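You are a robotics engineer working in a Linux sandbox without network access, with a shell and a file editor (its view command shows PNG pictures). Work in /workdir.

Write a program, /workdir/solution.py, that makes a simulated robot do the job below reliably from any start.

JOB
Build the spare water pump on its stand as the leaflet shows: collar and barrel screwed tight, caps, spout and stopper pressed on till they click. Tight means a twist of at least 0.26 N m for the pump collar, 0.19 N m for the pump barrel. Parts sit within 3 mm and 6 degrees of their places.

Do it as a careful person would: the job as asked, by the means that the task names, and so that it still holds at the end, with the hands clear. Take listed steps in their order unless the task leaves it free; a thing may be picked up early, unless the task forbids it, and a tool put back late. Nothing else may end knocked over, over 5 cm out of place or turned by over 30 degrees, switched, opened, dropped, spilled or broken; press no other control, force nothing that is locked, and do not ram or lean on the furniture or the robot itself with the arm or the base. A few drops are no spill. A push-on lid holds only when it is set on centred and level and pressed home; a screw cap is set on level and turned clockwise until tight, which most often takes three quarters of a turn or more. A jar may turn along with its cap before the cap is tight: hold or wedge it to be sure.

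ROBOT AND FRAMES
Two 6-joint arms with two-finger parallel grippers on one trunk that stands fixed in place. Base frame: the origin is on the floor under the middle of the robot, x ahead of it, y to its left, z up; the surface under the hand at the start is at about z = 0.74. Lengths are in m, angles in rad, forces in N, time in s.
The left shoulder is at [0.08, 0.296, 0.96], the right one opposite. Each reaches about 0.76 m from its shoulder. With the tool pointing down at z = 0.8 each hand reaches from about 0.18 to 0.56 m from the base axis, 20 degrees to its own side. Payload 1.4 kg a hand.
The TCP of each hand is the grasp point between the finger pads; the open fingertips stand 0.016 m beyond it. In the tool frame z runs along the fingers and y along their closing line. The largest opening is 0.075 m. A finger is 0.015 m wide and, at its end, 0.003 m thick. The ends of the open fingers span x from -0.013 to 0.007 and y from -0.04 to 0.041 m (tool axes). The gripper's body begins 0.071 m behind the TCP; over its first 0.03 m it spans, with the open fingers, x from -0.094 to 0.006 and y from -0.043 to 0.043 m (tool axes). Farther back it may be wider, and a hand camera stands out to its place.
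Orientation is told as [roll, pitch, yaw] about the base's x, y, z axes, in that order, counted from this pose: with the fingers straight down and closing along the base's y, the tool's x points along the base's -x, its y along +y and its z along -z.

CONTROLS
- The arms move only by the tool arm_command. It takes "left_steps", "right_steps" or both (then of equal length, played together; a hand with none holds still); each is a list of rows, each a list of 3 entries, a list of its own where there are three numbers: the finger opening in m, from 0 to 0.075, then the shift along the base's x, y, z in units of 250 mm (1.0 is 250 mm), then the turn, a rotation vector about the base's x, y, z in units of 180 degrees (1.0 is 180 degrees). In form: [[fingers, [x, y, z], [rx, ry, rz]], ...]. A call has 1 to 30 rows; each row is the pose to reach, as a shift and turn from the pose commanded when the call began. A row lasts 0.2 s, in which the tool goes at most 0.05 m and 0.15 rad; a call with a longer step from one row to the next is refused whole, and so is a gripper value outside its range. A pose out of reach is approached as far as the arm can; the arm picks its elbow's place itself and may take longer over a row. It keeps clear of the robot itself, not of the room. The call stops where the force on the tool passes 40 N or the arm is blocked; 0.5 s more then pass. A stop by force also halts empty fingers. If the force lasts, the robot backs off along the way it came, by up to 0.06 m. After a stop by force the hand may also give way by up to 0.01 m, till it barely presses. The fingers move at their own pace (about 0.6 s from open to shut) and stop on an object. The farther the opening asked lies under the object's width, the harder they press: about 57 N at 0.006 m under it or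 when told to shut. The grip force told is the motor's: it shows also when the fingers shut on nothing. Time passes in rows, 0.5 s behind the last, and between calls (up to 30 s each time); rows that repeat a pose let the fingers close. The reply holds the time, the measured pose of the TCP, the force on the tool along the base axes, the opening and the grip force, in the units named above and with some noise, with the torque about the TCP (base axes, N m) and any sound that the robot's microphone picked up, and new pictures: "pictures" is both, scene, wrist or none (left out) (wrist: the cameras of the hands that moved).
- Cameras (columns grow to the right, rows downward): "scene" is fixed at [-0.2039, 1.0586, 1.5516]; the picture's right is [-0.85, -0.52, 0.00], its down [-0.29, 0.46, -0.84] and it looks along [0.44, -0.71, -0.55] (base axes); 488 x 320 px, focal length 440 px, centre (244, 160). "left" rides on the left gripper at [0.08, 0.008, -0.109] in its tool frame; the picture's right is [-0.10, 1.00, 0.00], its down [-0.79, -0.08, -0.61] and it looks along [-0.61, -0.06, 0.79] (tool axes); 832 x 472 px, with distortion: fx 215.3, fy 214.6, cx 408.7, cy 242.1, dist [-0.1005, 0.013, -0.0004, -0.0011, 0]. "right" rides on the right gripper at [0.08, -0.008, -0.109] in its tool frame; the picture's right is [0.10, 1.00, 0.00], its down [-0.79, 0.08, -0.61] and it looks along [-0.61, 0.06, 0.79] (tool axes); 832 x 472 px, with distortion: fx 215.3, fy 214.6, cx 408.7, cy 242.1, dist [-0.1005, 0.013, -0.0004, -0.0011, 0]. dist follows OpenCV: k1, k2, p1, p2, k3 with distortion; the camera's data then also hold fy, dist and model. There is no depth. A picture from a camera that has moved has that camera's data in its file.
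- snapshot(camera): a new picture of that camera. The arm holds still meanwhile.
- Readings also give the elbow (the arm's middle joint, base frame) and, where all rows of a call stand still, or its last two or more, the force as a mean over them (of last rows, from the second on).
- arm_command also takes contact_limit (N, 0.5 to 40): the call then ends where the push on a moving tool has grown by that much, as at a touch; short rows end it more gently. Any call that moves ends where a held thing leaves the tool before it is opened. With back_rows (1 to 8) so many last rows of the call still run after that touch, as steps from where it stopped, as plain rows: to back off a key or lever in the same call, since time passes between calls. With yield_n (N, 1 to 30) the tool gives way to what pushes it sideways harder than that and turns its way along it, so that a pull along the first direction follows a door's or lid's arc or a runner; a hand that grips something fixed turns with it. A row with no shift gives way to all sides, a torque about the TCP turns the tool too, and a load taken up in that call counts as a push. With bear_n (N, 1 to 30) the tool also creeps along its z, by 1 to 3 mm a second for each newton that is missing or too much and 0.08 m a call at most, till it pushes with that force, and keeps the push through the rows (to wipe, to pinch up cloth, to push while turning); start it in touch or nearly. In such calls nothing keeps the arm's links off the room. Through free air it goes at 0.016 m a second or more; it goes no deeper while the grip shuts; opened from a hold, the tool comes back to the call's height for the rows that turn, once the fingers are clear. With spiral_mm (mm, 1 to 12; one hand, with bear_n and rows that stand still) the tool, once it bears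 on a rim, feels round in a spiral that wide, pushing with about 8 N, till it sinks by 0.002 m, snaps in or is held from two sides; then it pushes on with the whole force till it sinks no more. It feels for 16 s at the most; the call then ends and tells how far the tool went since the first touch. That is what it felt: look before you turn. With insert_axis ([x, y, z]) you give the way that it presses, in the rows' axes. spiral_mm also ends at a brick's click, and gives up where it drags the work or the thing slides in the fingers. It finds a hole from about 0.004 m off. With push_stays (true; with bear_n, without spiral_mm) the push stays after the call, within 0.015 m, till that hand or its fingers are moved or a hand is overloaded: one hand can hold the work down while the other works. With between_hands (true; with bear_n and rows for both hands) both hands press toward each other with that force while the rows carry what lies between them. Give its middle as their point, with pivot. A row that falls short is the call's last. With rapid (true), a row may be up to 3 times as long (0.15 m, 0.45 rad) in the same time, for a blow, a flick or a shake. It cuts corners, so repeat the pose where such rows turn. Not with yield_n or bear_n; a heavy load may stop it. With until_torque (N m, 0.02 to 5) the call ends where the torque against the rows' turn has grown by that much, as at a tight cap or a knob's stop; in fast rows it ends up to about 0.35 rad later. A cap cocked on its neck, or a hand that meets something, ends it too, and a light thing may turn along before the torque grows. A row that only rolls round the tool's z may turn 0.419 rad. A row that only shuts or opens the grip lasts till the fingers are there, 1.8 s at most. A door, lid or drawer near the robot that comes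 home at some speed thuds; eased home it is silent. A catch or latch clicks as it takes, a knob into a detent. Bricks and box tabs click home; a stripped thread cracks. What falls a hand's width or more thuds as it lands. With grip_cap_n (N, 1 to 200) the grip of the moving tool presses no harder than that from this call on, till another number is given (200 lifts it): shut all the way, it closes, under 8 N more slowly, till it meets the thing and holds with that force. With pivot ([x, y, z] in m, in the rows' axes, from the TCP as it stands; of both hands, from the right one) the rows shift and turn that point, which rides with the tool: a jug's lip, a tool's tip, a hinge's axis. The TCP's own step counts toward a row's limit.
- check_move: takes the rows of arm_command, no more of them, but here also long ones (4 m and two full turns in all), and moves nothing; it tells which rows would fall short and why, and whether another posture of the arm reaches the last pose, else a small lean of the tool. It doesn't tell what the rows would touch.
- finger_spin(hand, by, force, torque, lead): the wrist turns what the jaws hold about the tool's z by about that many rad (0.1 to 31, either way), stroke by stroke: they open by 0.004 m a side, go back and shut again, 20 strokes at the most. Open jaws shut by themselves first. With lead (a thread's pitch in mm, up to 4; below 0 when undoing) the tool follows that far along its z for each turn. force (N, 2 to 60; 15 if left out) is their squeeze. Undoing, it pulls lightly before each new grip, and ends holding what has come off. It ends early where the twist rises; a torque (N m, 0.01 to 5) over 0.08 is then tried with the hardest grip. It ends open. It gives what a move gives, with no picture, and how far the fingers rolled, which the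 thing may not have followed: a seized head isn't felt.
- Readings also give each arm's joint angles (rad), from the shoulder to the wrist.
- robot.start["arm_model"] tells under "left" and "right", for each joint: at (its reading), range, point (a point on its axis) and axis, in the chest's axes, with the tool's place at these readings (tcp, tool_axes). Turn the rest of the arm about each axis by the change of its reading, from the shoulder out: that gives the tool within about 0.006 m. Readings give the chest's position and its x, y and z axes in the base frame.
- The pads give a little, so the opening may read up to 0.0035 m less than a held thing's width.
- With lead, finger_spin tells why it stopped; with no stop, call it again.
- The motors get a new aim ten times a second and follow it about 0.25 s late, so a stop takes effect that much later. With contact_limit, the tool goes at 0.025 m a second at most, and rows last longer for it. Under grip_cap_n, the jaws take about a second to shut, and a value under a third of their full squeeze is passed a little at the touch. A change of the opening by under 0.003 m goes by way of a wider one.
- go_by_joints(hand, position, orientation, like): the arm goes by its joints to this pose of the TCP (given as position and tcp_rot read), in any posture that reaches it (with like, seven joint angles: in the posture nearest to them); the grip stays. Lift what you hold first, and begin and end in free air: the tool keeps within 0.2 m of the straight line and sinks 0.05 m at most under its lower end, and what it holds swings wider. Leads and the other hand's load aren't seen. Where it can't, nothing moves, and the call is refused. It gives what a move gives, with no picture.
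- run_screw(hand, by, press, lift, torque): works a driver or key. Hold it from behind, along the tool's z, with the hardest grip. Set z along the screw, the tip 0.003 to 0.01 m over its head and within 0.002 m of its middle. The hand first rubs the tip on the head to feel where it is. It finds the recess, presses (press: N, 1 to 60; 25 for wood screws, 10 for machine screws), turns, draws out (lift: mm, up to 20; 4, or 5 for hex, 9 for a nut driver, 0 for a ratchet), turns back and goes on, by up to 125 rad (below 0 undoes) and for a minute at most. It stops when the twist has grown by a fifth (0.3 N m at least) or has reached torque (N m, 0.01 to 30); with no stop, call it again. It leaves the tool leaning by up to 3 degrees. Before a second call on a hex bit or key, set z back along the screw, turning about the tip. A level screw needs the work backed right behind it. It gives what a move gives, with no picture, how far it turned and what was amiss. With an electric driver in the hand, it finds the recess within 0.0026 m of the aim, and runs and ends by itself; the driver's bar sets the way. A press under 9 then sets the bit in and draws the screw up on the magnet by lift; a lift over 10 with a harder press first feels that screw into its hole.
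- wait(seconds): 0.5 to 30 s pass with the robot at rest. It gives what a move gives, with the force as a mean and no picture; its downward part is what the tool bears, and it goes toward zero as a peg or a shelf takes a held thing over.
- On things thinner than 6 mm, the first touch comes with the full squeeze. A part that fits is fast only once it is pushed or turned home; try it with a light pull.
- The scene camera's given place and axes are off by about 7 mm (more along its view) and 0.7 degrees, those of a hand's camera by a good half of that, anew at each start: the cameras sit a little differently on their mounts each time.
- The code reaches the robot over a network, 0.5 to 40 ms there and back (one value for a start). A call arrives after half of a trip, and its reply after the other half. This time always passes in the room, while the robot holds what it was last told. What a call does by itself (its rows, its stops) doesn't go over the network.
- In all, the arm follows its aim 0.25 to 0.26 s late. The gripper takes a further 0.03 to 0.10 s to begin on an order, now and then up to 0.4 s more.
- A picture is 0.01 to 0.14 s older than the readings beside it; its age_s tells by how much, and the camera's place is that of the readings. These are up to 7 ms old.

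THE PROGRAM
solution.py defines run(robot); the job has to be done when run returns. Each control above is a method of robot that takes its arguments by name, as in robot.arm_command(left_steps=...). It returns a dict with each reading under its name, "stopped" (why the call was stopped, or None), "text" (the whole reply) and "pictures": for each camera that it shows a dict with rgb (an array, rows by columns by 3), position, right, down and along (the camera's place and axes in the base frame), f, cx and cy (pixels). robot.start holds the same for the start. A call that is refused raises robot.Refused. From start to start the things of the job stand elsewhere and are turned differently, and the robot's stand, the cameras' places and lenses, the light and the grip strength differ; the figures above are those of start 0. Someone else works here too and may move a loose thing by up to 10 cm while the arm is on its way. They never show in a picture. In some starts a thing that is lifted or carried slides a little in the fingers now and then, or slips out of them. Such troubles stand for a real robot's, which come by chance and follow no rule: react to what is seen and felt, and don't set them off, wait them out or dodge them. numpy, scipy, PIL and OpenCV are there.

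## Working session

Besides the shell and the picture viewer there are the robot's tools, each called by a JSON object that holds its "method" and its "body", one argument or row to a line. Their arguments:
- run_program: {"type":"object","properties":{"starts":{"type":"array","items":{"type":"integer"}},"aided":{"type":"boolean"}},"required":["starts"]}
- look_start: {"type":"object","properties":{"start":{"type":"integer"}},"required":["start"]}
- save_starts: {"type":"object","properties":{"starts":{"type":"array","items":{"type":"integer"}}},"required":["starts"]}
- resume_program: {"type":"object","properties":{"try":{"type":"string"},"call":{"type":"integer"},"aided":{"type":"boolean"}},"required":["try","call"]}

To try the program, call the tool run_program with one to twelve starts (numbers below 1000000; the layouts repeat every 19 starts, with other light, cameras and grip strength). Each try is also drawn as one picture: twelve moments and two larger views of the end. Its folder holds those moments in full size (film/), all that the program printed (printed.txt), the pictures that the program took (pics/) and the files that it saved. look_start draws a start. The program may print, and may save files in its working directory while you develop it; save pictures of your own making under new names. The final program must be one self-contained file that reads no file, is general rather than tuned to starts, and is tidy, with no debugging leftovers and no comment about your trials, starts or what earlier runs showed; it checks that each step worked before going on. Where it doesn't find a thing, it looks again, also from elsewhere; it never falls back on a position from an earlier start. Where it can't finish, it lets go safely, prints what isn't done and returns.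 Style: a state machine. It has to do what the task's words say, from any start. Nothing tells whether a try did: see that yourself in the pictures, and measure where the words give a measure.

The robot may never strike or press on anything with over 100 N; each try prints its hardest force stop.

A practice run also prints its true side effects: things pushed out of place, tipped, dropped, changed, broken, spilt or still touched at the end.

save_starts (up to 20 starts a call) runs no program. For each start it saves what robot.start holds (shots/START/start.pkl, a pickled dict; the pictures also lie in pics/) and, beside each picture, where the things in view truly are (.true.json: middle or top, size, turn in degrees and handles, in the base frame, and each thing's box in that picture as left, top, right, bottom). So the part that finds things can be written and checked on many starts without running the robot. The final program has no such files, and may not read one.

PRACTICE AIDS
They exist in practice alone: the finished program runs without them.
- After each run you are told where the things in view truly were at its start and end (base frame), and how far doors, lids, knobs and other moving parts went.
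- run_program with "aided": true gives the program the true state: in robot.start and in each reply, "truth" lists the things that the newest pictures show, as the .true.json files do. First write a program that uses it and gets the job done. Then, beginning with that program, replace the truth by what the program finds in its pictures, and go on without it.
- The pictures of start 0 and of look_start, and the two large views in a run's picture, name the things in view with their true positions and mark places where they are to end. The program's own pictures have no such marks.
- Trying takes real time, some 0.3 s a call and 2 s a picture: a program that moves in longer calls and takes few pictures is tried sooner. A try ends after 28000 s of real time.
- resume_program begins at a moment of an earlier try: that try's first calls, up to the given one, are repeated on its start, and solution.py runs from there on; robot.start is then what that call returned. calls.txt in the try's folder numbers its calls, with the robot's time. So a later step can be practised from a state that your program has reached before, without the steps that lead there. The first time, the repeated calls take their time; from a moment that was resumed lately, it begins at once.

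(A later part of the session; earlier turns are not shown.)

```bash
cd /workdir; cat src/60_plan*
```

```text
# ---------------------------------------------------------------- keeping clear

class Shape:
    """The hand at an opening, and what it holds, as convex pieces in the tool's frame."""

    def __init__(self, gap, held=None):
        blocks = finger_solids(gap) + hand_solids(gap)
        if held:
            blocks.append(Block(carry(held.local, np.vstack([solid.hull for solid in held.solids])) / MM))
        planes = [np.unique(block.planes.round(6), axis=0) for block in blocks]
        self.planes = np.array([np.resize(piece, (max(map(len, planes)), 4)) for piece in planes])
        self.corners = np.vstack([block.hull for block in blocks])

    @staticmethod
    @functools.lru_cache(64)
    def empty(gap):
        return Shape(gap)

    def distances(self, points):
        return (self.planes[..., :3] @ points.T + self.planes[..., 3:]).max(1).min(0)


class Scene:
    """What one arm must keep clear of, as points. Each asks for some room and would like some more.

    The clouds in `close` are worked on and so may be come near; those in `more` count like any other thing."""

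    TIGHT, WIDE, FAR = (0.3 * MM, 3 * MM), (3 * MM, 9 * MM), (12 * MM, 12 * MM)
    LINK, HIGHEST = 0.05, BOARD_TOP + 0.088
    DECK = grid(0.165 - np.r_[0:0.1:0.02, 0.1:0.25:0.04], np.arange(-0.47, 0.48, 0.01), 0.858).reshape(-1, 3)
    MAST = np.linspace((-0.04, 0, 0.86), (-0.04, 0, 1.4), 19)
    FENCE = np.vstack([np.linspace((*a, z), (*b, z), count) for z in np.arange(0, 0.18, 0.02)
                       for x, y in [(NEIGHBOUR[0], NEIGHBOUR[1] + 0.3 * z)]
                       for a, b, count in (((-0.7, 0.42), (x, 0.42), 60), ((x, 0.42), (x, y), 12), ((x, y), (0.7, y), 12))])
    RIM = BOARD[0].skin(3 * MM)[(abs(BOARD[0].skin(3 * MM)[:, :2]) > BOARD_SIZE - MM).any(1)]

    def __init__(self, cell, arm, without=(), close=(), more=()):
        self.arm, board, other = arm, cell.board.pose(), cell.other(arm)
        self.to_board = inverse(board)
        clouds = [(points, self.TIGHT) for points in (*close, carry(board, self.RIM))]
        clouds += [(points, self.WIDE) for points in more]
        for body in cell.things():
            if body is cell.leaflet:
                clouds.append((carry(body.pose(), body.skin * [1.2, 1, 1]), (7 * MM, 9 * MM)))
            elif body not in without and body is not arm.held:
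                clouds.append((carry(body.pose(), body.skin), self.WIDE))
        columns = [each.kinematics.base * [1, 1, 0] + z * UP for each in cell.arms for z in np.arange(0.86, 1.02, 0.03)]
        clouds += [(self.DECK, self.FAR), (carry(board, self.FENCE), self.FAR),
                   (carry(other.pose(), hand_skin(round(other.gap, 2))), self.FAR),
                   (np.vstack([columns, self.MAST, other.kinematics.links(other.joints(), 1)]), (self.LINK + 0.01, 0.015))]
        self.points = np.vstack([points for points, _ in clouds])
        self.asked, self.liked = np.vstack([np.tile(room, (len(points), 1)) for points, room in clouds]).T
        self.tree = cKDTree(self.points)

    def room(self, tool, shape, joints, enough=1.0):
        """The clearance of the arm: 0 is the least that will do and 1 is ample."""
        local, reach = carry(inverse(tool), self.points), self.asked + enough * self.liked
        near = (np.maximum(shape.corners.min(0) - local, local - shape.corners.max(0)).max(1) < reach).nonzero()[0]
        corners = carry(self.to_board @ tool, shape.corners)
        floor = np.where((abs(corners[:, :2]) < BOARD_SIZE).all(1), 0, TABLE - BOARD_TOP)
        gaps, nearest = self.tree.query(self.arm.kinematics.links(joints, 2), distance_upper_bound=0.16)
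        nearest = nearest[gaps < 1]
        return min(((shape.distances(local[near]) - self.asked[near]) / self.liked[near]).min(initial=enough),
                   ((gaps[gaps < 1] - self.LINK - self.asked[nearest]) / self.liked[nearest]).min(initial=enough),
                   ((corners[:, 2] - floor).min() - self.TIGHT[0]) / self.TIGHT[1])


class Transit:
    """A way through free air, in straight stretches of the joints, above all that may stand on the bench."""

    def __init__(self, cell, arm):
        self.arm, self.scene = arm, Scene(cell, arm)
        self.shape = Shape(min(max(arm.gap, arm.opening), Arm.OPEN), arm.held)

    def probe(self, joints):
        """Where the hand is at these joint angles, its clearance, and its height over loose parts."""
        tool = self.arm.error.correct(self.arm.kinematics.forward(joints))[0]
        lowest = carry(tool, self.shape.corners)[:, 2].min()
        return tool, np.array([self.scene.room(tool, self.shape, joints, 5), (lowest - Scene.HIGHEST) / 0.012])

    def length(self, a, b):
        tools = [self.arm.kinematics.forward(q) for q in np.linspace(a, b, 4)]
        return sum(self.apart(*pair) for pair in zip(tools, tools[1:]))

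    @staticmethod
    def apart(A, B):
        return np.linalg.norm(A[:3, 3] - B[:3, 3]) + 0.08 * np.linalg.norm(A[:3, :3] - B[:3, :3])

    def stretch(self, a, b, ends, care):
        """Joint angles along a stretch, closer together near things; None if it comes too near."""
        length, done, path = self.length(a, b) + 1e-6, 0, []
        while True:
            tool, room = self.probe(a + (b - a) * done)
            wanted = np.min([spare - 0.25 + care * self.apart(tool, end) * np.array([25, 40]) for end, spare in ends], 0)
            if (room < np.minimum(wanted, [1.8 * care - 0.3, 1])).any():
                return None
            path.append(a + (b - a) * done)
            if done == 1:
                return path[1:]
            done = min(1, done + np.interp(room[0], (0, 5), (0.007, 0.04)) / length)

    def stops(self, joints, tool):
        """Postures that lead away from an end: raised, leant back, swung, drawn in, and moved aside."""
        drawn = np.r_[joints[0], self.arm.home[1:5], joints[5]]
        asides = [(0, 0, 0.04), (0, 0, 0.09), (0.04, 0, 0.02), (-0.04, 0, 0.02), (0, 0.04, 0.02), (0, -0.04, 0.02)]
        return ([self.arm.joints_for(shift(*aside) @ tool) for aside in asides]
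                + [joints - [base, lean, 0, 0, 0, 0] for base, lean in ((0, 0.12), (0, 0.3), (0.1, 0.1), (-0.1, 0.1))]
                + [drawn, (joints + drawn) / 2, drawn + [0, -0.55, 0.2, 0.1, 0, 0]])

    def path(self, goal, cares=(1, 0.4, 0.2, 0.03)):
        """The shortest chain of clear stretches, tried with less and less care; None if there is none."""
        nodes = [self.arm.joints(), self.arm.joints_for(goal)]
        ends = [self.probe(joints) for joints in nodes]
        nodes += [stop for joints, (tool, _) in zip(nodes, ends) for stop in self.stops(joints, tool)
                  if self.arm.kinematics.room(stop) > 0.03] + [self.arm.home]
        for care in cares:
            queue, paths = [(0, 0, 0, 0)], {}
            while queue and 1 not in paths:
                _, cost, node, parent = heapq.heappop(queue)
                stretch = None if node in paths else self.stretch(nodes[parent], nodes[node], ends, care) if node else []
                if stretch is not None:
                    paths[node] = paths.get(parent, []) + stretch
                    for onward in set(range(len(nodes))) - set(paths):
                        total = cost + self.length(nodes[node], nodes[onward]) + 0.03
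                        heapq.heappush(queue, (total + self.length(nodes[onward], nodes[1]), total, onward, node))
            if 1 in paths:
                return paths[1]
        return None

    def go(self, path):
        """Follow a path, and note the height at which the hand is free of what lies under its end."""
        aims = [self.arm.ahead(self.arm.kinematics.forward(joints)) for joints in path]
        self.arm.free = None
        self.arm.go(aims + aims[-1:])
        self.arm.free = self.arm.read[2, 3]


# ---------------------------------------------------------------- planning

SPINS = [pose(turn(k * 15 * DEG * UP)) for k in range(24)]
PITCHES = (0, 12, 24, 36, 44, 52, 65, 80, 100, 115, 130, 155, 180, -15, -50, -65, -100, -125)
Hold = namedtuple("Hold", "cost tool")


@functools.lru_cache(None)
def holds(part):
    """Ways to hold a part: poses of the tool in its frame. For a round part one direction stands for all."""
    step, found = STEPS[part.name], []
    points = [step.grip * UP] + [SPOUT_BEND] * (part.name == "spout")
    for point, pitch, spin in itertools.product(points, PITCHES, SPINS[:1] if part.round else SPINS):
        depth = PAD + 2.5 * MM * (abs(pitch) > 45 and step.width < 0.025)
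        higher = 0.07 * MM * min(abs(pitch), 40) * (part.name in LEDGED and abs(pitch) < 60)
        tool = pose(t=point + higher * UP) @ spin @ pose(hand_axes(0, -pitch * DEG)) @ shift(z=-depth)
        back = UP if abs(pitch) < 90 else -tool[:3, 2]
        skins = [carry(inverse(tool), part.skin - height * back) for height in (0, 0.01, 0.02, 0.03)]
        if (Shape.empty(step.width).distances(skins[0]).min() > -0.2 * MM
                and Shape.empty(step.width + 0.012).distances(np.vstack(skins)).min() > 2.5 * MM):
            found.append(Hold(abs(pitch - 5) / 50 + 0.3 * (pitch < 0) + 0.5 * (point is SPOUT_BEND), tool))
    return found


class Stance(namedtuple("Stance", "cost arm hold site spin opening")):
    """How an arm takes or leaves a part at a site."""

    def target(self):
        return self.site.pose() @ self.spin

    def tool(self):
        return self.target() @ (inverse(self.arm.held.local) if self.arm.held else self.hold)

    def gate(self):
        """Where the move through free air ends."""
        return pose(t=self.site.way) @ self.tool()


def cost(option):
    return option.cost


def strain(kinematics, joints):
    """The cost of a posture: infinite if it's out of reach, small with a straight wrist."""
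    room = kinematics.room(joints)
    return np.inf if room < 0.04 else (1 - ramp(room, 0.03, 0.3)) ** 2 + 0.2 * (joints[4] - np.pi / 2) ** 2 + 0.05 * joints[5] ** 2


class Site:
    """A place where a part is taken or left, in any of some spins, which have their prices.

    `pose` tells where it is as now believed; the hand comes and goes along `way`."""

    OPENINGS = ((0.018, 0), (0.012, 0.15), (0.008, 0.4), (0.005, 1.0))

    def __init__(self, cell, part, pose, way, prices=None, close=None, seat=False, more=()):
        self.part, self.pose, self.way, self.seat, self.rated = part, pose, way, seat, {}
        self.prices = np.zeros(len(SPINS) if part.round else 1) if prices is None else prices
        without = [part] + (cell.pump() if close else [])
        self.scenes = {arm: Scene(cell, arm, without, [*(close or ()), *more]) for arm in cell.arms}
        self.screens = [cell.platform] + [cell.parts[name] for name in ("barrel", "push cap")
                                          if seat and part.name in SOCKETS]

    def rate(self, arm, tool):
        """The cost of having the tool there, and the opening to come with."""
        tools = [tool, lifted(tool, self.way[2] / 2), pose(t=self.way) @ tool]
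        if tool[2, 2] > -0.1 or arm.kinematics.room(arm.kinematics.joints(tool)) < -0.15:
            return np.inf, 0
        joints = np.linspace(arm.joints_for(tools[0]), arm.joints_for(tools[2]), 3)
        posture, options = max(strain(arm.kinematics, q) for q in joints[::2]), [(np.inf, 0)]
        if posture < np.inf:
            posture += 1.5 * hidden(carry(tools[1], arm.mount[:3, 3]), carry(self.pose(), [0.008 * UP]), self.screens)[0]
        for extra, price in self.OPENINGS:
            opening, room = min(Arm.OPEN, STEPS[self.part.name].width + extra), 1
            if posture + price >= min(options)[0]:
                break
            for T, q in zip(tools, joints):
                room = min(room, self.scenes[arm].room(T, Shape.empty(opening), q)) if room > 0 else room
            options.append((posture + price + 2 * (1 - room) ** 2 if room > 0 else np.inf, opening))
        return min(options)

    def rating(self, arm, tool):
        key = arm, np.rint(tool * 1e4).astype(int).tobytes()
        if key not in self.rated:
            self.rated[key] = self.rate(arm, tool)
        return self.rated[key]

    def stance(self, arm, hold):
        place, best = self.pose(), Stance(np.inf, arm, hold, self, None, 0)
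        for spin, price in zip(SPINS, self.prices):
            if price < best.cost:
                rating, opening = self.rating(arm, place @ spin @ hold)
                best = min(best, Stance(price + rating, arm, hold, self, spin, opening), key=cost)
        return best


Leg = namedtuple("Leg", "cost start end")
Stroke = namedtuple("Stroke", "cost stance sweep")


class Planner:
    """Chooses arms, holds, places to put things down, and places to look from."""

    RELAY, NEAR = 2.5, 0.405
    SPOTS = grid(np.arange(-0.39, 0.4, 0.015), np.arange(-0.135, 0.14, 0.015)).reshape(-1, 3)

    def __init__(self, cell):
        self.cell, self.spurned = cell, Counter()

    def reaches(self, points):
        """How far points of the board are from each arm's base."""
        points = carry(self.cell.board.pose(), points)
        return np.stack([np.linalg.norm((points - arm.kinematics.base)[..., :2], axis=-1) for arm in self.cell.arms])

    def pump_skin(self, without):
        return [carry(part.pose(), part.skin) for part in self.cell.pump() if part is not without]

    def source(self, part, more=()):
        top = carry(part.pose(), part.skin)[:, 2].max() - carry(part.pose(), STEPS[part.name].grip * UP)[2]
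        if part.parent is self.cell.stand:
            top = max(top, STEPS[part.name].mouth - part.local[2, 3] - 0.01)
        return Site(self.cell, part, part.pose, (top + 0.028) * UP,
                    close=self.pump_skin(part) if part.parent is self.cell.stand else None, more=more)

    def seat(self, part, stand=None, collar=None, prices=None):
        """The part's place on the pump; given poses of the stand and the collar, on the pump as it will be."""
        cell, step = self.cell, STEPS[part.name]
        close, place = self.pump_skin(part), lambda: lifted(cell.seat(part), step.early)
        if stand is not None:
            future = stand @ collar
            close = [carry(lifted(future, STEPS[name].seat), cell.parts[name].skin) for name in ("collar", "barrel", "push cap")]
            place = lambda: lifted(future @ SOCKETS[part.name], step.seat - SOCKETS[part.name][2, 3])
        way = (step.mouth - step.seat - step.early + 0.022) * UP
        if part.name in SOCKETS:
            way = way + 0.012 * place()[:3, :3] @ unit(SOCKETS[part.name][:3, 3] * [1, 1, 0])
        return Site(cell, part, place, way, prices, close, seat=True)

    def spin_prices(self, stand):
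        """What it will cost to fit the spout and the stopper, for each spin of the collar."""
        spout, stopper = (self.cell.parts[name] for name in SOCKETS)
        starts = self.starts(spout) if spout.known else self.anyhow(spout)
        costs = np.repeat([self.direct(starts, [self.seat(spout, stand, spin)]).cost
                           + self.direct(self.anyhow(stopper), [self.seat(stopper, stand, spin)]).cost
                           for spin in SPINS[::2]], 2).clip(0, 20)
        costs = np.array([np.roll(costs, k) for k in (0, 1, -1)])
        return (costs.max(0) + costs.mean(0)) / 2

    def anyhow(self, part):
        return [Stance(hold.cost + 0.5 * self.spurned[arm, id(hold.tool)], arm, hold.tool, None, None, 0)
                for arm in self.cell.arms for hold in holds(part)]

    def starts(self, part, site=None):
        """The ways to take the part where it is, or at a site; if it's held, the way that it is held."""
        held = [Stance(0, arm, inverse(part.local), None, None, 0) for arm in self.cell.arms if arm.held is part]
        if held and not site:
            return held
        site = site or self.source(part)
        stances = [(site.stance(way.arm, way.hold), way.cost) for way in self.anyhow(part)]
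        return [stance._replace(cost=stance.cost + price) for stance, price in stances if stance.cost < np.inf]

    @staticmethod
    def direct(starts, sites):
        """The cheapest way from any of the starts to any of the sites, without letting go."""
        best = Leg(np.inf, None, None)
        for start in sorted(starts, key=cost):
            for site in sites if start.cost < best.cost else ():
                end = site.stance(start.arm, start.hold)
                best = min(best, Leg(start.cost + end.cost, start, end), key=cost)
        return best

    def spots(self, part, rest, avoid, count):
        """Free places for a part to rest on, well within reach of the arms and outside a polygon."""
        cell, size = self.cell, np.linalg.norm(carry(rest, part.skin)[:, :2], axis=1).max()
        taken = np.vstack([carry(body.local, body.skin) for body in cell.loose() + [cell.holders] if body is not part])
        free = cKDTree(taken[:, :2]).query(self.SPOTS[:, :2])[0] - size
        floors = cell.floor(self.SPOTS[:, None] + (size + 0.008) * Finder.RING)
        near, far = np.sort(self.reaches(self.SPOTS), axis=0)
        costs = (20 * np.maximum(far - 0.46, 0) + 3 * (1 - ramp(free, 0.012, 0.07)) ** 2 + 10 * np.maximum(0.3 - near, 0)
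                 + 3 * ramp(np.linalg.norm(self.SPOTS - cell.stand.local[:3, 3], axis=1), 0.19, 0.11))
        costs[(free < 0.012) | (np.ptp(floors, axis=1) > 0) | (near > 0.5)
              | (carry(cell.board.pose(), self.SPOTS)[:, 0] < 0.235)] = np.inf
        if avoid is not None:
            costs[outside(avoid, self.SPOTS) < size + 0.03] = np.inf
        places = []
        while len(places) < count and costs.min() < np.inf:
            places.append(pose(t=self.SPOTS[costs.argmin()] + floors[costs.argmin(), 0] * UP))
            costs[np.linalg.norm(self.SPOTS - places[-1][:3, 3], axis=1) < 0.07] = np.inf
        return places

    def spot(self, part, place):
        return Site(self.cell, part, lambda: self.cell.board.pose() @ place, 0.035 * UP)

    def stopovers(self, part, avoid=None):
        """Lists of sites to put a part down at: first upright ones, then those where it lies on its side."""
        for rest in (rest for rest in part.rests if rest[2, 2] > -0.8):
            upright = rest is part.rests[0]
            places = [SPOUT_HOLDER] if upright and part.name == "spout" else [
                place @ spin @ rest for place in self.spots(part, rest, avoid, 6 if upright else 3)
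                for spin in (SPINS[:1] if upright and part.round else SPINS[::3])]
            yield [self.spot(part, place) for place in places]

    def route(self, part, prices=None):
        """The first leg of the part's way to its seat: straight there, or to where it is taken anew."""
        starts, seat = self.starts(part), self.seat(part, prices=prices)
        best = self.direct(starts, [seat])
        for sites in self.stopovers(part) if starts and best.cost > 2 * self.RELAY else ():
            for site in sites:
                leg = self.direct(starts, [site])
                if leg.cost + self.RELAY < best.cost:
                    onward = self.direct(self.starts(part, site), [seat])
                    best = min(best, leg._replace(cost=leg.cost + self.RELAY + onward.cost), key=cost)
            if best.cost < np.inf:
                break
        return best

    def aside(self, part, avoid=None):
        """A leg that takes the part to any free place."""
        starts = self.starts(part)
        legs = (self.direct(starts, sites) for sites in self.stopovers(part, avoid))
        return next((leg for leg in legs if leg.end), Leg(np.inf, None, None))

    def hemmed(self, parts):
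        """Those of the parts that will be hard to take once the ones before them are on the pump."""
        cell = self.cell
        for k, part in enumerate(parts):
            if k and part in cell.loose() and part.name != "spout" and np.hypot(*(part.place() - cell.stand.place())[:2]) < 0.25:
                grown = [carry(cell.seat(earlier) @ shift(*aside), earlier.skin[::3]) for earlier in parts[:k]
                         for aside in 5 * MM * np.vstack([np.eye(3), -np.eye(2, 3)])]
                if min(map(cost, self.starts(part, self.source(part, grown))), default=np.inf) > 2.5:
                    yield part

    def workable(self):
        """Whether an arm can screw on the stand where it is, and reach both sockets."""
        stand = self.cell.stand
        return self.reaches(stand.local[:3, 3]).min() < self.NEAR + 0.025 and self.spin_prices(stand.pose()).min() < 8

    def lane(self, place):
        """The polygon that the stand's plate sweeps on its way to a place."""
        corners = self.cell.stand.solids[1].hull
        return ConvexHull(np.vstack([carry(T, corners) for T in (self.cell.stand.local, place)])[:, :2]).equations

    def berths(self):
        """Places for the stand within good reach, best first, with the parts that are in the way."""
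        cell, stand, options = self.cell, self.cell.stand, []
        near, far = np.sort(self.reaches(self.SPOTS), axis=0)
        skins = {body: carry(body.local, body.skin[::5]) for body in cell.loose() + [cell.holders] if body is not stand}
        for point, reach in zip(self.SPOTS[(near < self.NEAR) & (near > 0.31)], far[(near < self.NEAR) & (near > 0.31)]):
            place = pose(stand.local[:3, :3], point)
            lane = self.lane(place)
            blockers = [body for body, skin in skins.items() if outside(lane, skin).min() < 0.012
                        or np.linalg.norm((skin - point)[:, :2], axis=1).min() < 0.075]
            if ((abs(carry(place, stand.solids[1].hull)[:, :2]) < BOARD_SIZE - 5 * MM).all()
                    and not {cell.holders, cell.parts["spout"]} & set(blockers)):
                options.append((len(blockers) + 5 * np.linalg.norm(point - stand.local[:3, 3]) + 6 * reach, place, blockers))
        return [option[1:] for option in sorted(options, key=lambda option: option[0])]

    def shove(self, place):
        """A leg that slides the stand to a place without turning it."""
        stand = self.cell.stand
        return self.direct(self.starts(stand), [self.spot(stand, place)])

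    @staticmethod
    def rise(part):
        """How far the open hand must rise before it turns back around a screwed part."""
        return 0.0 * UP if part.round else 0.034 * UP

    def stroke(self, part):
        """Where to grip a part from above so that it can be turned clockwise as far as possible."""
        def level():
            return self.cell.stand.pose() @ pose(turn(heading(part.local[:, 0]) * UP), part.local[:3, 3])

        site, turning = (Site(self.cell, part, level, way, close=self.pump_skin(part)) for way in (0.034 * UP, self.rise(part)))
        options = []
        for arm, hold, spin in itertools.product(self.cell.arms, holds(part), SPINS if part.round else SPINS[:1]):
            rating, opening = site.rating(arm, level() @ spin @ hold.tool) if hold.tool[2, 2] < -0.999 else (np.inf, 0)
            steps = 0
            while steps < 12 and rating < np.inf > turning.rating(arm, level() @ spin @ SPINS[-steps - 1] @ hold.tool)[0]:
                steps += 1
            if steps > 2:
                options.append(Stroke(rating - steps + 20 * np.linalg.norm(arm.pose()[:3, 3] - part.place()),
                                      Stance(0, arm, hold.tool, site, spin, opening), steps * 15 * DEG))
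        if not options:
            raise Setback(f"no arm can turn the {part.name}")
        return min(options, key=cost)

    def lookouts(self, arm, point, avoid, partner):
        """Poses from which an arm sees a point well, across the line of sight from `partner`; the best come first."""
        cell, other = self.cell, self.cell.other(arm)
        across, options = heading(partner - point), []
        for bearing, distance, height, (aside, dip) in itertools.product(
                np.arange(24) * 15 * DEG, (0.22, 0.27, 0.33, 0.4), np.array([15, 28, 45]) * DEG,
                ((0, 70), (-0.65, 70), (0.65, 70), (-0.65, 48), (0.65, 48))):
            axes = hand_axes(bearing + np.pi + aside, height - dip * DEG)
            eye = point + distance * turn(bearing * UP) @ [np.cos(height), 0, np.sin(height)]
            tool = pose(axes, eye - axes @ arm.mount[:3, 3])
            joints = arm.kinematics.joints(tool)
            price = (strain(arm.kinematics, joints) + 0.6 * abs(joints - arm.home)[0] + 12 * distance + height
                     + 2.2 * np.cos(bearing - across) ** 2 + 0.3 * abs(aside))
            options += [Hold(price, tool)] if price < np.inf else []
        scene, shape, found = Scene(cell, arm, more=avoid), Shape.empty(round(max(arm.gap, Arm.NARROW), 3)), []
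        around = point + 0.012 * np.vstack([np.eye(3), -np.eye(3)])
        blockers = [body for body in cell.things() + [cell.platform, other.fingers, other.hand] if body is not other.held]
        for price, tool in sorted(options, key=cost):
            joints, eye = arm.joints_for(tool), carry(tool, arm.mount[:3, 3])
            if (arm.kinematics.room(joints) > 0.05 and carry(tool, shape.corners)[:, 2].min() > Scene.HIGHEST + 0.02
                    and scene.room(tool, shape, joints, 2.5) >= 2.5):
                found.append(Hold(price + 6 * hidden(eye, around + 0.03 * unit(eye - point), blockers).mean(), tool))
            if len(found) > 8 and sorted(found, key=cost)[8].cost < price:
                break
        return [option.tool for option in sorted(found, key=cost)]


def outside(polygon, points):
    """How far points lie outside a convex polygon, seen from above."""
    return (points[:, :2] @ polygon[:, :2].T + polygon[:, 2]).max(1)
```

```bash
cd /workdir; cat src/70_job*
```

```text
# ---------------------------------------------------------------- the job

class Job:
    """The state machine. Each state is a method that returns the next state, or None at the end.

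    survey -> plan -> (arrange -> slide) -> pick -> deliver -> set_down or fit -> (screw) -> check -> plan ... finish
    A setback in any state leads through recover back to plan; too many of them lead to give_up."""

    # Arm, place, yaw and pitch of the views that together cover the bench.
    SURVEY = ((1, (0.32, -0.28, 0.95), 0, 0), (1, (0.40, -0.28, 0.96), 0, -0.5), (0, (0.38, 0.10, 0.97), -0.3, -0.5),
              (0, (0.40, 0.40, 0.96), 0.1, -0.5), (0, (0.32, 0.42, 0.95), 0, 0), (1, (0.38, -0.02, 0.97), 0.3, -0.5))
    TIGHT, PATIENCE = 0.3, 18

    def __init__(self, robot):
        self.cell = Cell(robot)
        self.planner, self.todo = Planner(self.cell), list(self.cell.parts.values())
        self.attempts, self.strokes, self.cleared = Counter(), Counter(), set()
        self.errand = self.leg = self.turner = self.lookout = None
        self.slid = self.resisted = self.blocked = False
        self.searches = self.misfits = 0

    def run(self):
        state = self.survey
        while state:
            try:
                state = state()
            except Exception as trouble:
                print(f"Setback: {trouble}.")
                state = self.recover if self.patient() else self.give_up

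    def patient(self):
        """Count an attempt at the present step; tells whether another is allowed."""
        self.attempts[len(self.todo)] += 1
        return self.attempts[len(self.todo)] <= self.PATIENCE

    # ---- states

    def survey(self):
        cell, start = self.cell, self.cell.robot.start
        cell.board.put(None, board_guess([arm.view(start) for arm in cell.arms], cell.own()), doubt(40, 1, 0.05, 5))
        cell.take_stock([(arm, cell.readings, start) for arm in cell.arms] + self.tour(0))
        return self.plan

    def search(self):
        """Look over the bench again, each time from other places, and closely where the next part was last."""
        cell, self.searches = self.cell, self.searches + 1
        self.park(*cell.arms)
        shots = self.tour(self.searches)
        for arm in () if self.holder() else cell.arms:
            self.park(cell.other(arm))
            self.watch(arm, self.todo[0].place(), [], arm.camera.place())
            shots.append(self.shot(arm))
        cell.take_stock(shots)
        for part in cell.stand, self.todo[0]:
            if not part.known:
                self.attempts[len(self.todo)] += 3
                raise Setback(f"the {part.name} wasn't found")
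        return self.plan

    def plan(self):
        """Decide what comes next. A part that has come unclicked is to be done again."""
        cell = self.cell
        if self.holder():
            return self.deliver if cell.stand.known else self.search
        self.todo = [part for part in cell.parts.values()
                     if part in self.todo or STEPS[part.name].joint == "pressed" and part not in cell.clicked]
        if not self.todo:
            return self.finish
        part = self.todo[0]
        if not (part.known and cell.stand.known) or not self.searches and len(cell.things()) < len(STEPS) + 2:
            return self.search
        if not self.patient():
            return self.give_up
        self.park(*cell.arms)
        if part is cell.stand:
            return self.arrange
        if part.parent is cell.stand and STEPS[part.name].joint == "screwed" and self.seated(part, 0.009):
            return self.screw
        for later in self.planner.hemmed(self.todo) if part.name == "tube" else ():
            self.errand = functools.partial(self.planner.aside, later)
            if later not in self.cleared and self.errand().cost < np.inf:
                self.cleared.add(later)
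                return self.pick
        prices = self.planner.spin_prices(cell.stand.pose()) if part.name == "collar" else None
        self.errand = functools.partial(self.planner.route, part, prices)
        return self.pick

    def arrange(self):
        """Leave the stand where it is if the arms can work on it; otherwise clear a lane and slide it nearer."""
        planner = self.planner
        for place, blockers in [] if self.slid or planner.workable() else planner.berths()[:30]:
            self.leg = planner.shove(place)
            if self.leg.cost < np.inf and not blockers:
                return self.slide
            if self.leg.cost < np.inf:
                self.errand = functools.partial(planner.aside, blockers[0], planner.lane(place))
                if self.errand().cost < np.inf:
                    return self.pick
        self.todo.pop(0)
        return self.plan

    def slide(self):
        """Take most of the stand's weight, and slide it over the board."""
        arm, end = self.leg.start.arm, self.leg.end
        self.take(self.leg.start)
        arm.move(0.016 * UP)
        arm.go(arm.line(arm.aim, lifted(arm.aim_for(end.tool()), 0.016), 0.006))
        arm.straight(lifted(arm.pose(), end.tool()[2, 3] - arm.pose()[2, 3]))
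        self.slid = True
        self.let_go(end, self.cell.board, doubt(3, 0.3, 0.1, 3))
        self.cell.see(arm, [self.cell.stand])
        return self.plan

    def pick(self):
        start = self.errand().start
        if start is None:
            return self.unblock
        self.take(start)
        self.misfits = 0
        start.arm.move(start.site.way)
        self.cell.inspect(start.arm)
        return self.deliver

    def unblock(self):
        """No arm can take the part: look for it anew, and if that is no help, take a neighbour away."""
        part, self.blocked = self.todo[0], not self.blocked
        distances = {other: np.linalg.norm(other.place() - part.place()) for other in self.cell.loose()
                     if other not in (part, self.cell.stand) and other.name != "spout"}
        for other in () if self.blocked else sorted(distances, key=distances.get):
            self.errand = functools.partial(self.planner.aside, other)
            if distances[other] < 0.12 and self.errand().cost < np.inf:
                return self.pick
        self.cell.lose(part)
        part.misses.append(part.local[:3, 3])
        raise Setback(f"no way was found to move the {part.name}")

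    def deliver(self):
        """Choose the way on for the part as it really sits in the fingers. One that won't go in is taken anew."""
        part = self.holder().held
        ways = [self.errand, functools.partial(self.planner.aside, part)]
        for way in reversed(ways) if self.misfits > 2 and part.name != "spout" else ways:
            self.leg = way()
            if self.leg.cost < np.inf:
                return self.fit if self.leg.end.site.seat else self.set_down
        raise Setback(f"there is no place for the {part.name}")

    def set_down(self):
        end = self.leg.end
        arm, part = end.arm, end.site.part
        self.park(self.cell.other(arm))
        self.travel(arm, end.gate())
        self.cell.inspect(arm)
        arm.settle(lifted(end.tool(), 0.006))
        arm.glide(lifted(end.tool(), -0.004))
        self.let_go(end, self.cell.board, doubt(1.5, 0.3, 0.1, 3))
        self.cell.see(arm, [part])
        return self.plan

    def fit(self):
        """Line the part up over its seat with both cameras, lower it, and press it if it's one that clicks."""
        cell, end = self.cell, self.leg.end
        arm, part, step = end.arm, end.site.part, STEPS[end.site.part.name]
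        mouth, self.misfits = step.mouth - step.seat - step.early, self.misfits + 1
        if part.name in SOCKETS:
            cell.belief.loosen(cell.parts[step.host], doubt(0.3, 0.2, 0.2, 1.5))
        self.park(cell.other(arm))
        self.travel(arm, end.gate())
        cell.inspect(arm, self.hosts(part), 0.6 if self.misfits == 1 else 2)
        work = [carry(lifted(end.tool(), height), hand_skin(round(end.opening, 2))) for height in (0, 0.04)]
        self.watch(cell.other(arm), carry(end.target(), mouth * UP), work,
                   arm.camera.place() if self.misfits % 2 else self.lookout)
        self.line_up(end, mouth + 0.003)
        if not (self.lower(end) and (step.joint != "pressed" or self.press(end))):
            raise Setback(f"the {part.name} doesn't go in")
        self.let_go(end, cell.stand, doubt(1.5, 2.5, 1.5, 2), step.early if step.joint == "laid" else 0)
        self.turner, self.resisted = None, False
        return self.check

    def screw(self):
        """One clockwise stroke. The part is tight when it resists, and after a fresh grip resists harder at once."""
        cell, part = self.cell, self.todo[0]
        self.strokes[part] += 1
        if self.strokes[part] > 40:
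            return self.give_up
        _, stance, sweep = self.planner.stroke(part)
        arm = stance.arm
        if arm is self.turner:
            back = heading((stance.tool() @ inverse(arm.pose()))[:, 0])
            arm.move(self.planner.rise(part))
            arm.go(self.circle(arm, lifted(stance.tool(), self.planner.rise(part)[2]),
                               np.linspace(-((back + 0.8) % (2 * np.pi) - 0.8), 0, 26)))
            cell.find_spin(arm, part)
        else:
            self.come_over(stance, cell.find_spin)
        self.turner = None
        self.close_on(stance)
        before, pace = arm.pose(), 3 * DEG if self.resisted else 6 * DEG
        aims = self.circle(arm, lifted(before, -0.01), -np.arange(pace, min(sweep, 29.5 * pace), pace))
        aims[0][:3, :3] = turn(-pace * UP) @ arm.aim[:3, :3]
        stop = arm.call(aims, until_torque=self.TIGHT + 0.15 * self.resisted)
        turned = (1 - heading((arm.pose() @ inverse(before))[:, 0])) % (2 * np.pi) - 1
        part.local = lifted(part.local, -PITCH * turned / (2 * np.pi)) @ pose(turn(-turned * UP))
        cell.belief.loosen(part, doubt(0.3, 0.7, 0.3, 3))
        arm.relax()
        arm.release(stance.opening)
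        resisted, self.resisted, self.turner = self.resisted, "torque" in (stop or ""), arm
        if stop and not self.resisted:
            raise Setback(f"the {arm.side} arm was stopped: {stop}")
        if resisted and self.resisted and turned < 20 * DEG:
            arm.move(0.035 * UP)
            self.turner = None
            return functools.partial(self.check, tight=True)
        return self.screw

    def check(self, tight=False):
        """See that the part sits where it belongs; if not, it is planned for again."""
        cell, part = self.cell, self.todo[0]
        step, shown = STEPS[part.name], []
        for arm in cell.arms:
            if np.linalg.norm(arm.camera.place() - part.place()) < 0.42:
                shown.append(cell.see(arm, self.hosts(part) + [part]).get(part))
        scores = [score for score in shown if score is not None]
        if scores and max(scores) < part.least:
            cell.lose(part)
            raise Setback(f"the {part.name} isn't on the pump")
        if step.joint == "screwed" and not tight:
            return self.plan
        if not self.seated(part, 0.003 if tight else max(step.slack, 0.003)):
            raise Setback(f"the {part.name} doesn't sit right")
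        seat = inverse(cell.stand.pose()) @ cell.seat(part)
        part.put(cell.stand, pose(turn(heading(part.local[:, 0]) * UP), (seat + part.local)[:3, 3] / 2),
                 doubt(0.3, 0.4, 0.3, 1))
        print(f"The {part.name} is in place.")
        self.todo.pop(0)
        return self.plan

    def recover(self):
        """Stop pressing and back away upward."""
        self.turner = None
        for arm in self.cell.arms:
            if arm.held is self.cell.stand:
                self.cell.lose(arm.held)
            rise = 0.035 if arm.free is None else arm.free - arm.read[2, 3]
            if rise > 0.008 or not (arm.held or arm.opening):
                arm.relax()
                if not arm.held:
                    arm.release(arm.gap + 0.014)
                arm.move(max(rise, 0) * UP)
        return self.plan

    def give_up(self):
        """Put down what is held, clear the hands, and tell what is left to do."""
        parks = [functools.partial(self.park, arm) for arm in self.cell.arms]
        for step in 2 * [self.put_away] + 2 * parks:
            try:
                step()
            except Exception as trouble:
                print(f"Setback: {trouble}.")
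        print("Not done: " + (", ".join(part.name for part in self.todo) or "clearing the hands") + ".")

    def finish(self):
        self.park(*self.cell.arms)
        print("The pump is built.")

    # ---- moves that the states share

    def holder(self):
        return next((arm for arm in self.cell.arms if arm.held), None)

    def hosts(self, part):
        """The parts by which the seat is found in a picture."""
        return list(dict.fromkeys([self.cell.stand, self.cell.parts[STEPS[part.name].host]]))

    def seated(self, part, over):
        """Whether a part has clicked on the right way round, or else is centred, level and less than `over` too high."""
        offset = inverse(self.cell.seat(part)) @ part.pose()
        if STEPS[part.name].joint == "pressed":
            return part in self.cell.clicked and (part.round or abs(heading(offset[:, 0])) < 4.5 * DEG)
        return np.hypot(*offset[:2, 3]) < 3 * MM and -3 * MM < offset[2, 3] < over and tilt(offset) < 5.5 * DEG

    def travel(self, arm, goal):
        transit = Transit(self.cell, arm)
        path = transit.path(goal)
        if not path:
            raise Setback(f"the {arm.side} arm has no clear way")
        transit.go(path)

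    def park(self, *arms):
        """Send arms home; one that is shut in by the other goes second."""
        goals = {arm: arm.error.correct(arm.kinematics.forward(arm.home))[0] for arm in arms
                 if np.abs(arm.joints() - arm.home).max() > 0.15}
        for arm in sorted(goals, key=lambda arm: len(goals) > 1 and not Transit(self.cell, arm).path(goals[arm], (1,))):
            self.travel(arm, goals[arm])

    def tour(self, round_):
        """Pictures of the whole bench; later rounds are taken from a little aside."""
        shots, aside = [], min(round_, 1) * 0.035 * (turn(2.4 * round_ * UP)[:, 0] * [0.5, 1.5, 0] + 0.6 * UP)
        for index, place, yaw, pitch in self.SURVEY:
            arm = self.cell.arms[index]
            arm.opening = arm.opening if arm.held else Arm.OPEN
            transit = Transit(self.cell, arm)
            transit.go(transit.path(pose(hand_axes(yaw, pitch), place + aside), (1,)) or [])
            shots.append(self.shot(arm))
        return shots

    def shot(self, arm):
        return arm, self.cell.readings, self.cell.robot.snapshot(camera=arm.side)

    def come_over(self, stance, look):
        """Bring the hand over a part and see exactly where it is."""
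        arm, part = stance.arm, stance.site.part
        self.park(self.cell.other(arm))
        arm.opening, expected = stance.opening, part.local
        self.travel(arm, stance.gate())
        for _ in range(2):
            before = inverse(arm.pose()) @ stance.tool()
            look(arm, part)
            moved = inverse(expected) @ part.local
            if np.linalg.norm(moved[:3, 3]) > 0.012 or moved.trace() < 3.97:
                raise Setback(f"the {part.name} stands otherwise than it seemed")
            change = np.linalg.norm((inverse(arm.pose()) @ stance.tool() - before)[:3, 3])
            arm.settle(stance.gate())
            if change < 0.003:
                break

    def close_on(self, stance):
        arm, step = stance.arm, STEPS[stance.site.part.name]
        arm.settle(stance.tool(), 4, doubt(1.15, 1.7))
        arm.grip(0, grip_cap_n=30 if step.joint == "laid" else 50)
        if not -4.5 * MM < arm.gap - step.width < 2 * MM:
            raise Setback(f"the fingers didn't close on the {step.name}")

    def take(self, stance):
        self.come_over(stance, self.cell.examine)
        self.planner.spurned[stance.arm, id(stance.hold)] += 1
        self.close_on(stance)
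        stance.arm.hold(stance.site.part, carry(stance.spin @ stance.hold, PAD * UP))

    def let_go(self, stance, parent, sigma, drop=0):
        """Leave the held part at the stance's site and draw back. A clicked one is pushed on until it's free."""
        arm, part = stance.arm, stance.arm.held
        push = arm.relax(0.011 * (part in self.cell.clicked))
        now, target = (inverse(parent.pose()) @ T for T in (part.pose(), stance.target()))
        axes = turn(heading(now[:3, :3] @ target[0, :3]) * UP) @ target[:3, :3]
        part.put(parent, pose(axes, (*now[:2, 3], target[2, 3] - drop)), sigma)
        arm.held = None
        arm.release(stance.opening, push)
        arm.move(min(stance.site.way[2], 0.045) * UP)

    def put_away(self):
        if self.holder():
            self.leg = self.planner.aside(self.holder().held)
            if self.leg.end:
                self.set_down()

    def watch(self, arm, point, avoid, partner):
        """Send an arm to look at a point, clear of some point clouds and from another side than `partner`."""
        lookouts = self.planner.lookouts(arm, point, avoid, partner)
        arm.opening = Arm.NARROW
        transit = Transit(self.cell, arm)
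        transit.go(next(filter(None, (transit.path(goal, (1,)) for goal in lookouts[:9])), []))
        self.lookout = arm.camera.place()

    def line_up(self, stance, height):
        """Bring the held part to rest over its seat, until new pictures show no offset."""
        cell, arm, part = self.cell, stance.arm, stance.arm.held
        for attempt in range(4):
            for eye in (cell.other(arm), arm)[:1 + bool(attempt)]:
                cell.see(eye, self.hosts(part) + [part])
            offset = (inverse(stance.target()) @ part.pose())[:3, 3] - height * UP
            if np.hypot(*offset[:2]) > 0.25 * MM or abs(offset[2]) > 2 * MM:
                arm.settle(lifted(stance.tool(), height), 3 if attempt else 2)
            if attempt and np.hypot(*offset[:2]) < 1.2 * MM:
                return

    def lower(self, stance):
        """Let the part down in short stages; where it stands on an edge, rock it about. Tells if it got down."""
        arm, part, step, rocked = stance.arm, stance.arm.held, STEPS[stance.arm.held.name], 0

        def height():
            return (inverse(stance.target()) @ part.pose())[2, 3]

        while height() > (3.5 if step.joint == "pressed" else 1.2) * MM and part not in self.cell.clicked:
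            before = height()
            if rocked:
                arm.rock(lifted(stance.tool(), before - 0.005), rocked * 1.3 * MM)
            else:
                arm.glide(lifted(stance.tool(), max(before - 0.009, -0.004)))
            rocked = 0 if height() < before - 1.5 * MM else rocked + 1
            if rocked > (1 if height() < step.slack else 4):
                return height() < step.slack
        return True

    def press(self, stance):
        """Push harder and harder until the part clicks."""
        arm = stance.arm
        force = arm.force[2]
        for depth in np.arange(0.008, 0.05, 0.005):
            if arm.held in self.cell.clicked or arm.force[2] - force > 28:
                break
            arm.glide(lifted(stance.tool(), -depth), 0.4, 5)
        return arm.held in self.cell.clicked

    def circle(self, arm, tool, angles):
        """Aims that turn a pose of the tool about the pump's axis."""
        stand = self.cell.stand.pose()
        return [arm.aim_for(about(stand[:3, 3], angle * stand[:3, 2]) @ tool) for angle in angles]


def run(robot):
    Job(robot).run()
```

```bash
cd /workdir/dev; for f in ed.py dump.py t54.py t58.py t59.py tp.sh fin.py trace_.py dev_solution.py build.sh; do echo "## $f"; cat $f; done; ls /workdir; ps aux | grep python | head
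```

```text
## ed.py
import glob
def sub(p,a,b,n=1):
    p=glob.glob(f'/workdir/src/{p}*.py')[0]; s=open(p).read(); assert s.count(a)>=1,(p,a); assert n!=1 or s.count(a)==1,('ambiguous',p,a); open(p,'w').write(s.replace(a,b))
def between(p,a,b,new):
    p=glob.glob(f'/workdir/src/{p}*.py')[0]; s=open(p).read(); i=s.index(a); j=s.index(b,i) if b else len(s); open(p,'w').write(s[:i]+new+s[j:])
## dump.py
from replay import *
import lab,io
def dump(run):
    P=Player(run,9999); job=Job(P); cell=job.cell; out={}
    class Pk(pickle.Pickler):
        def persistent_id(s,o): return 'robot' if o is P else None
    kinds={}
    for nm in ('see','inspect','examine','find_spin'):
        def mk(nm,g):
            def h(self,arm,*a,**k):
                if P.n+1 not in out and (nm!='see' or len(a)<2):
                    b=io.BytesIO(); Pk(b).dump((cell,arm,a)); out[P.n+1]=(nm,b.getvalue())
                return g(self,arm,*a,**k)
            return h
        kinds[nm]=getattr(Cell,nm); setattr(Cell,nm,mk(nm,kinds[nm]))
    lab.print=lambda *a:None
    try: job.run()
    except Stop: pass
    del lab.print
    for nm,g in kinds.items(): setattr(Cell,nm,g)
    pickle.dump(out,open(f'/workdir/ck/looks_{run}.pkl','wb')); print(run,len(out),P.n,flush=True)
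class Looks:
    def __init__(s,run): s.run=run; s.D=pickle.load(open(f'/workdir/ck/looks_{run}.pkl','rb')); s.R=replies(run)
    def calls(s,*kinds): return [n for n,(k,_) in s.D.items() if k in kinds or not kinds]
    def truth(s,n): return {NAMES.get(t['name']):t for t in s.R[n][2].get('truth',[])}
    def get(s,n):
        class Rb:
            Refused=Exception
            def snapshot(r,camera): return unpack(s.R[n][2])
        class U(pickle.Unpickler):
            def persistent_load(u,i): return Rb()
        return U(io.BytesIO(s.D[n][1])).load()
if __name__=='__main__':
    for r in sys.argv[1:]: dump(r)
## t54.py
from dump import *
import lab
def variant(cell,arm,focus,slides,angles,reach,margin,least):
    part, view = arm.held, arm.look()
    cell.study(arm, view, count=0)
    down = -arm.pose()[2, :3] * [1, 0, 1]
    places = [pose(t=slide * MM * down) @ about(carry(part.local, arm.pinch), [0, angle * DEG, 0]) @ part.local for slide in slides for angle in angles]
    hit=view.choose(part, places, cell.things() + cell.own(), margin, least, reach=reach)
    arm.centre(doubt(1.2, 2.5, 1, 1) if hit else doubt(0.7, 1.5, 0.6, 0.7))
    cell.study(arm, view, [*focus,part],0)
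    return hit
res={}
for run in sys.argv[1:]:
    L=Looks(run)
    for n in L.calls('inspect')[1::2]:
        ref=None
        for true in (0,3,6,10):
            cell,arm,a=L.get(n); part=arm.held; down=-arm.pose()[2,:3]*[1,0,1]
            part.local=pose(t=-true*MM*down)@part.local
            hit=variant(cell,arm,a[0] if a else (),(4,8,12),(0,),2,0.12,0.3)
            p=part.local[:3,3]
            if ref is None: ref=p
            res.setdefault(part.name,[]).append((true,hit,round(1000*np.linalg.norm(p-ref),1)))
for k,v in res.items():
    print(k,' | '.join('%d: '%t+' '.join(('*' if h else '')+'%.0f'%e for tt,h,e in v if tt==t) for t in (0,3,6,10)))
## t58.py
from replay import *
def both(run,name,lo,hi):
    """believed vs true offset at each mark"""
    R=replies(run); n=0; T={}; host=STEPS[name].host
    for l in open(f'/workdir/runs/{run}/tap.txt'):
        if l[0].isdigit():
            n=int(l.split()[0]); force=[w for w in l.split('|')[0].split() if w.startswith('[')]
            for t in R[n][2].get('truth',[]): T[NAMES.get(t['name'])]=t
            if force: fz=force[1]
        elif lo<=n<=hi and l.split()[1] in('see','glide','rock','PRINT','take'):
            t=T[name]; s=T['stand']['centre']; w=l[3:].strip(); w=w.replace('finge','f').replace('0.','.')
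            if 'inhand' in w and not w.startswith('see'): w=w[:w.find('inhand')]
            print(n,w[:150],'| %d,%d,%d t%d'%(1000*(t['centre'][0]-s[0]),1000*(t['centre'][1]-s[1]),1000*(t['foot_top_z'][0]-0.749-STEPS[name].seat),t['tilt']))
if __name__=='__main__': both(sys.argv[1],sys.argv[2],int(sys.argv[3]),int(sys.argv[4]))
## t59.py
from replay import *
from collections import defaultdict
S=defaultdict(list)
for run in sorted(sum((glob.glob(f'/workdir/runs/{b}_*') for b in sys.argv[1:]),[])):
    run=run.split('/')[-1]; R=replies(run); n=0; T={}; name=None; last=None; first=set(); rot={}
    for l in open(f'/workdir/runs/{run}/tap.txt'):
        if l[0].isdigit():
            n=int(l.split()[0])
            for t in R[n][2].get('truth',[]): T[NAMES.get(t['name'])]=t
            for s in('left','right'):
                if s+'_tcp_rot' in R[n][2]: rot[s]=R[n][2][s+'_tcp_rot']
            continue
        w=l.split()
        if w[1]=='take': side='left' if ':L' in l else 'right'
        if w[1]=='STATE': name=' '.join(w[3:]) if w[2]=='fit' else None; last=None
        if name and w[1]=='see' and 'seat(' in l and name not in first:
            b=np.array(eval(re.search(r'seat(\(.*?\))',l)[1])); ih=eval(re.search(r'inhand(\(.*?\))',l)[1])
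            TP=true_poses([T[k] for k in (name,'stand','collar') if k in T])
            seat=TP['collar']@SOCKETS[name] if name in SOCKETS else TP['stand']
            t=1000*np.r_[(TP[name]-seat)[:2,3],TP[name][2,3]-0.749-STEPS[name].seat]
            r,p,y=rot[side]; X=hand_axes(y,p,r); f=unit(X[:,1]*[1,1,0]); x=np.cross(f,-UP)
            x*=np.sign(x@X[:,0]); e=b-t
            last=(e@x,e@f,e[2],ih[0],ih[2],run[-2:])
        if name and w[1]=='glide' and last and name not in first: S[name].append(last); first.add(name)
for name in STEPS:
    if S[name]:
        A=np.array([r[:5] for r in S[name]]); print('%-10s n%d mean'%(name,len(A)),np.median(A,0).round(1),'sd',(1.48*np.median(abs(A-np.median(A,0)),0)).round(1),' '.join('%s(%.1f,%.1f,%.1f)'%(r[5],*r[:3]) for r in S[name] if np.hypot(*r[:2])>1.9 or abs(r[2])>2.5))
## tp.sh
#!/bin/bash
# tp.sh run from to : marks and calls of tap.txt, short
awk -v a=$2 -v b=$3 '/^[0-9]/{n=$1} n>=a&&n<=b' /workdir/runs/$1/tap.txt | sed -e 's/ | $//' -e 's/stops so far: [0-9]*//' -e 's/; the commanded pose is now the measured one//' -e 's/\] \[[-0-9.,]*\] \(0\.0[0-9]*\)/] \1/' | grep -v "camer=" | cut -c1-${4:-170}
## fin.py
from rl import *
Z={'seal':.831,'collar':.826,'tube':.776,'pin':.85,'valve cap':.85,'spring':.846,'bellows':.846,'barrel':.846,'plunger':.879,'push cap':.909,'spout':.847,'stopper':.851}
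for run in sorted(glob.glob(f'/workdir/runs/{sys.argv[1]}_*')):
    R=replies(run.split('/')[-1]); last={}; stand=None
    for k,r in enumerate(R[1:],1):
        T={NAMES.get(t['name']):t for t in r[2].get('truth',[]) or []}
        stand=T.get('stand',stand)
        for n,t in T.items():
            if n in Z: last[n]=(k,t,stand)
    s=run[-7:]
    for n,(k,t,st) in last.items():
        dz=round(1000*(t['foot_top_z'][0]-Z[n])); off=np.linalg.norm(np.subtract(t['centre'],st['centre'])[:2])*1000
        if dz or t.get('tilt',0)>1 or (off>1.5 and n not in('collar','spout','stopper')): s+=' [%s@%d dz%d off%.1f t%s]'%(n,k,dz,off,t.get('tilt'))
    snd=[(k,w) for k,r in enumerate(R[1:],1) for w in re.findall(r'snap|pop|thud|crack',str(r[2].get('heard','')))]
    print(s,' '.join('%s%d'%(w[:2],k) for k,w in snd))
## trace_.py
from lab import *
import traceback,resource
G=Job.__init__.__globals__
def pitch(h): return round(float(np.degrees(np.arcsin(np.clip(-h[2,0],-1,1)))))
def mm(v): return '('+','.join('%.1f'%(x*1000) for x in v)+')'
def pack(o): return {k:(v if k!='pictures' else {c:{a:(cv2.imencode('.png',b)[1] if a=='rgb' else b) for a,b in p.items()} for c,p in (v or {}).items()}) for k,v in o.items()}
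class Tap2:
    def __init__(s,robot): s.r=robot; s.start=robot.start; s.Refused=robot.Refused; s.n=0; s.f=open('tap.txt','w'); s.truth={}; s.log=[]; s.pic=0; s.k=open('replies.pkl','wb'); pickle.dump(pack(robot.start),open('start.pkl','wb'))
    def __getattr__(s,name):
        def f(**kw):
            o=getattr(s.r,name)(**kw); s.n+=1
            for t in o.get('truth',[]) or []: s.truth[NAMES.get(t['name'],t['name'])]=t
            pickle.dump((name,kw,{k:(v if k!='pictures' else {c:{a:(cv2.imencode('.png',b)[1] if a=='rgb' else b) for a,b in p.items()} for c,p in (v or {}).items()}) for k,v in o.items()}),s.k); s.k.flush()
            k=' '.join('%s=%s'%(a[:5],len(b) if a.endswith('steps') else b) for a,b in kw.items())
            side='right' if 'right_steps' in kw or kw.get('hand')=='right' else 'left'
            keep=[l for l in o['text'].split('\n') if l and not l.startswith(('left_','right_','chest','time_s')) and 'joints allow' not in l and 'taken' not in l]
            s.f.write('%d %s %s | %s\n'%(s.n,k,' '.join(str(o.get(side+x)).replace(' ','') for x in('_position','_contact_force','_wrist_torque','_finger_gap')) if side+'_position' in o else '',' / '.join(keep)[:300])); s.f.flush()
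            return o
        return f
    def mark(s,*a): s.f.write('## '+' '.join(map(str,a))+'\n'); s.f.flush()
def traced(robot,quiet=True):
    tap=Tap2(robot); job=Job(tap); cell=job.cell; brief=[]
    def wrapd(obj,name,f,after=None):
        g=getattr(obj,name)
        def h(*a,**k):
            if f: f(*a,**k)
            r=g(*a,**k)
            if after: after(r,*a,**k)
            return r
        setattr(obj,name,h)
    for st in 'survey search unblock arrange slide pick set_down fit screw check recover give_up finish'.split():
        wrapd(job,st,lambda st=st,**k: tap.mark('STATE',st,job.todo[0].name if job.todo else ''))
    def took(st): s='%s:%s%d'%(st.site.part.name[:5],st.arm.side[0].upper(),pitch(st.hold)); brief.append(s); tap.mark('take',s,'open %.0f cost %.1f'%(1000*(st.opening-STEPS[st.site.part.name].width),st.cost))
    wrapd(job,'take',took)
    def rel(p):
        if p.name=='stand' or not cell.stand.known: return ''
        D=inverse(cell.seat(p))@p.pose(); s=''
        if np.hypot(*D[:2,3])<0.03: s=' seat%s t%.1f'%(mm(cell.seat(p)[:3,:3]@D[:3,3]),tilt(D)/DEG)
        if p.parent in [a.tool for a in cell.arms]: s+=' inhand%s p%.1f'%(mm(carry(p.local,STEPS[p.name].grip*UP)),np.degrees(np.arcsin(-p.local[0,2])))
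        return s
    def seen(r,arm,focus=(),view=None):
        tap.mark('see',arm.side[0],' '.join('%s %.2f'%(b.name[:5],x) for b,x in r.items()),rel(focus[-1]) if focus else '')
    wrapd(cell,'see',None,seen)
    for a in cell.arms:
        for nm in('glide','rock'): wrapd(a,nm,None,lambda r,*x,a=a,nm=nm,**k: tap.mark(nm,rel(a.held)) if a.held else None)
        wrapd(a,'settle',None,lambda r,g,*x,a=a,**k: tap.mark('settle',mm((a.pose()-g)[:3,3]),'lag',mm(a.lag[:3])))
    wrapd(job,'line_up',lambda *a: brief.append('u'))
    for a in cell.arms: wrapd(a,'rock',lambda *x: brief.append('r'))
    wrapd(job,'screw',lambda: brief.append('s')); wrapd(job,'slide',lambda: brief.append('SLIDE')); wrapd(job,'search',lambda: brief.append('SEARCH'))
    def pr(*a):
        s=' '.join(map(str,a)); tap.mark('PRINT',s)
        if sys.exc_info()[0] not in (None,Setback): brief.append(traceback.format_exc()[-500:])
        if 'in place' not in s: brief.append('<%d %s>'%(tap.n,s[:110]))
    G['print']=pr
    try: job.run()
    except Exception: brief.append(traceback.format_exc()[-600:])
    del G['print']
    out=''
    for b in brief: out+=b if len(b)==1 else ' '+b+(' ' if b[0]!='<' else '')
    print(out.replace('  ',' '),'calls',tap.n,'cpu %.0f mem %d'%(time.process_time(),resource.getrusage(0).ru_maxrss/1000))
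## dev_solution.py
import sys; sys.path.insert(0,'/workdir/dev')
from trace_ import traced
def run(robot): traced(robot)
## build.sh
#!/bin/bash
cd /workdir; cat src/*.py > solution.py; python -c "import ast;ast.parse(open('solution.py').read())"; wc -l solution.py
ck
dev
old
pics
runs
shots
solution.py
src
start0
tab.py
v
ver
agent     9633  0.0  0.0   4320  2632 ?        S    07:25   0:00 grep python
```

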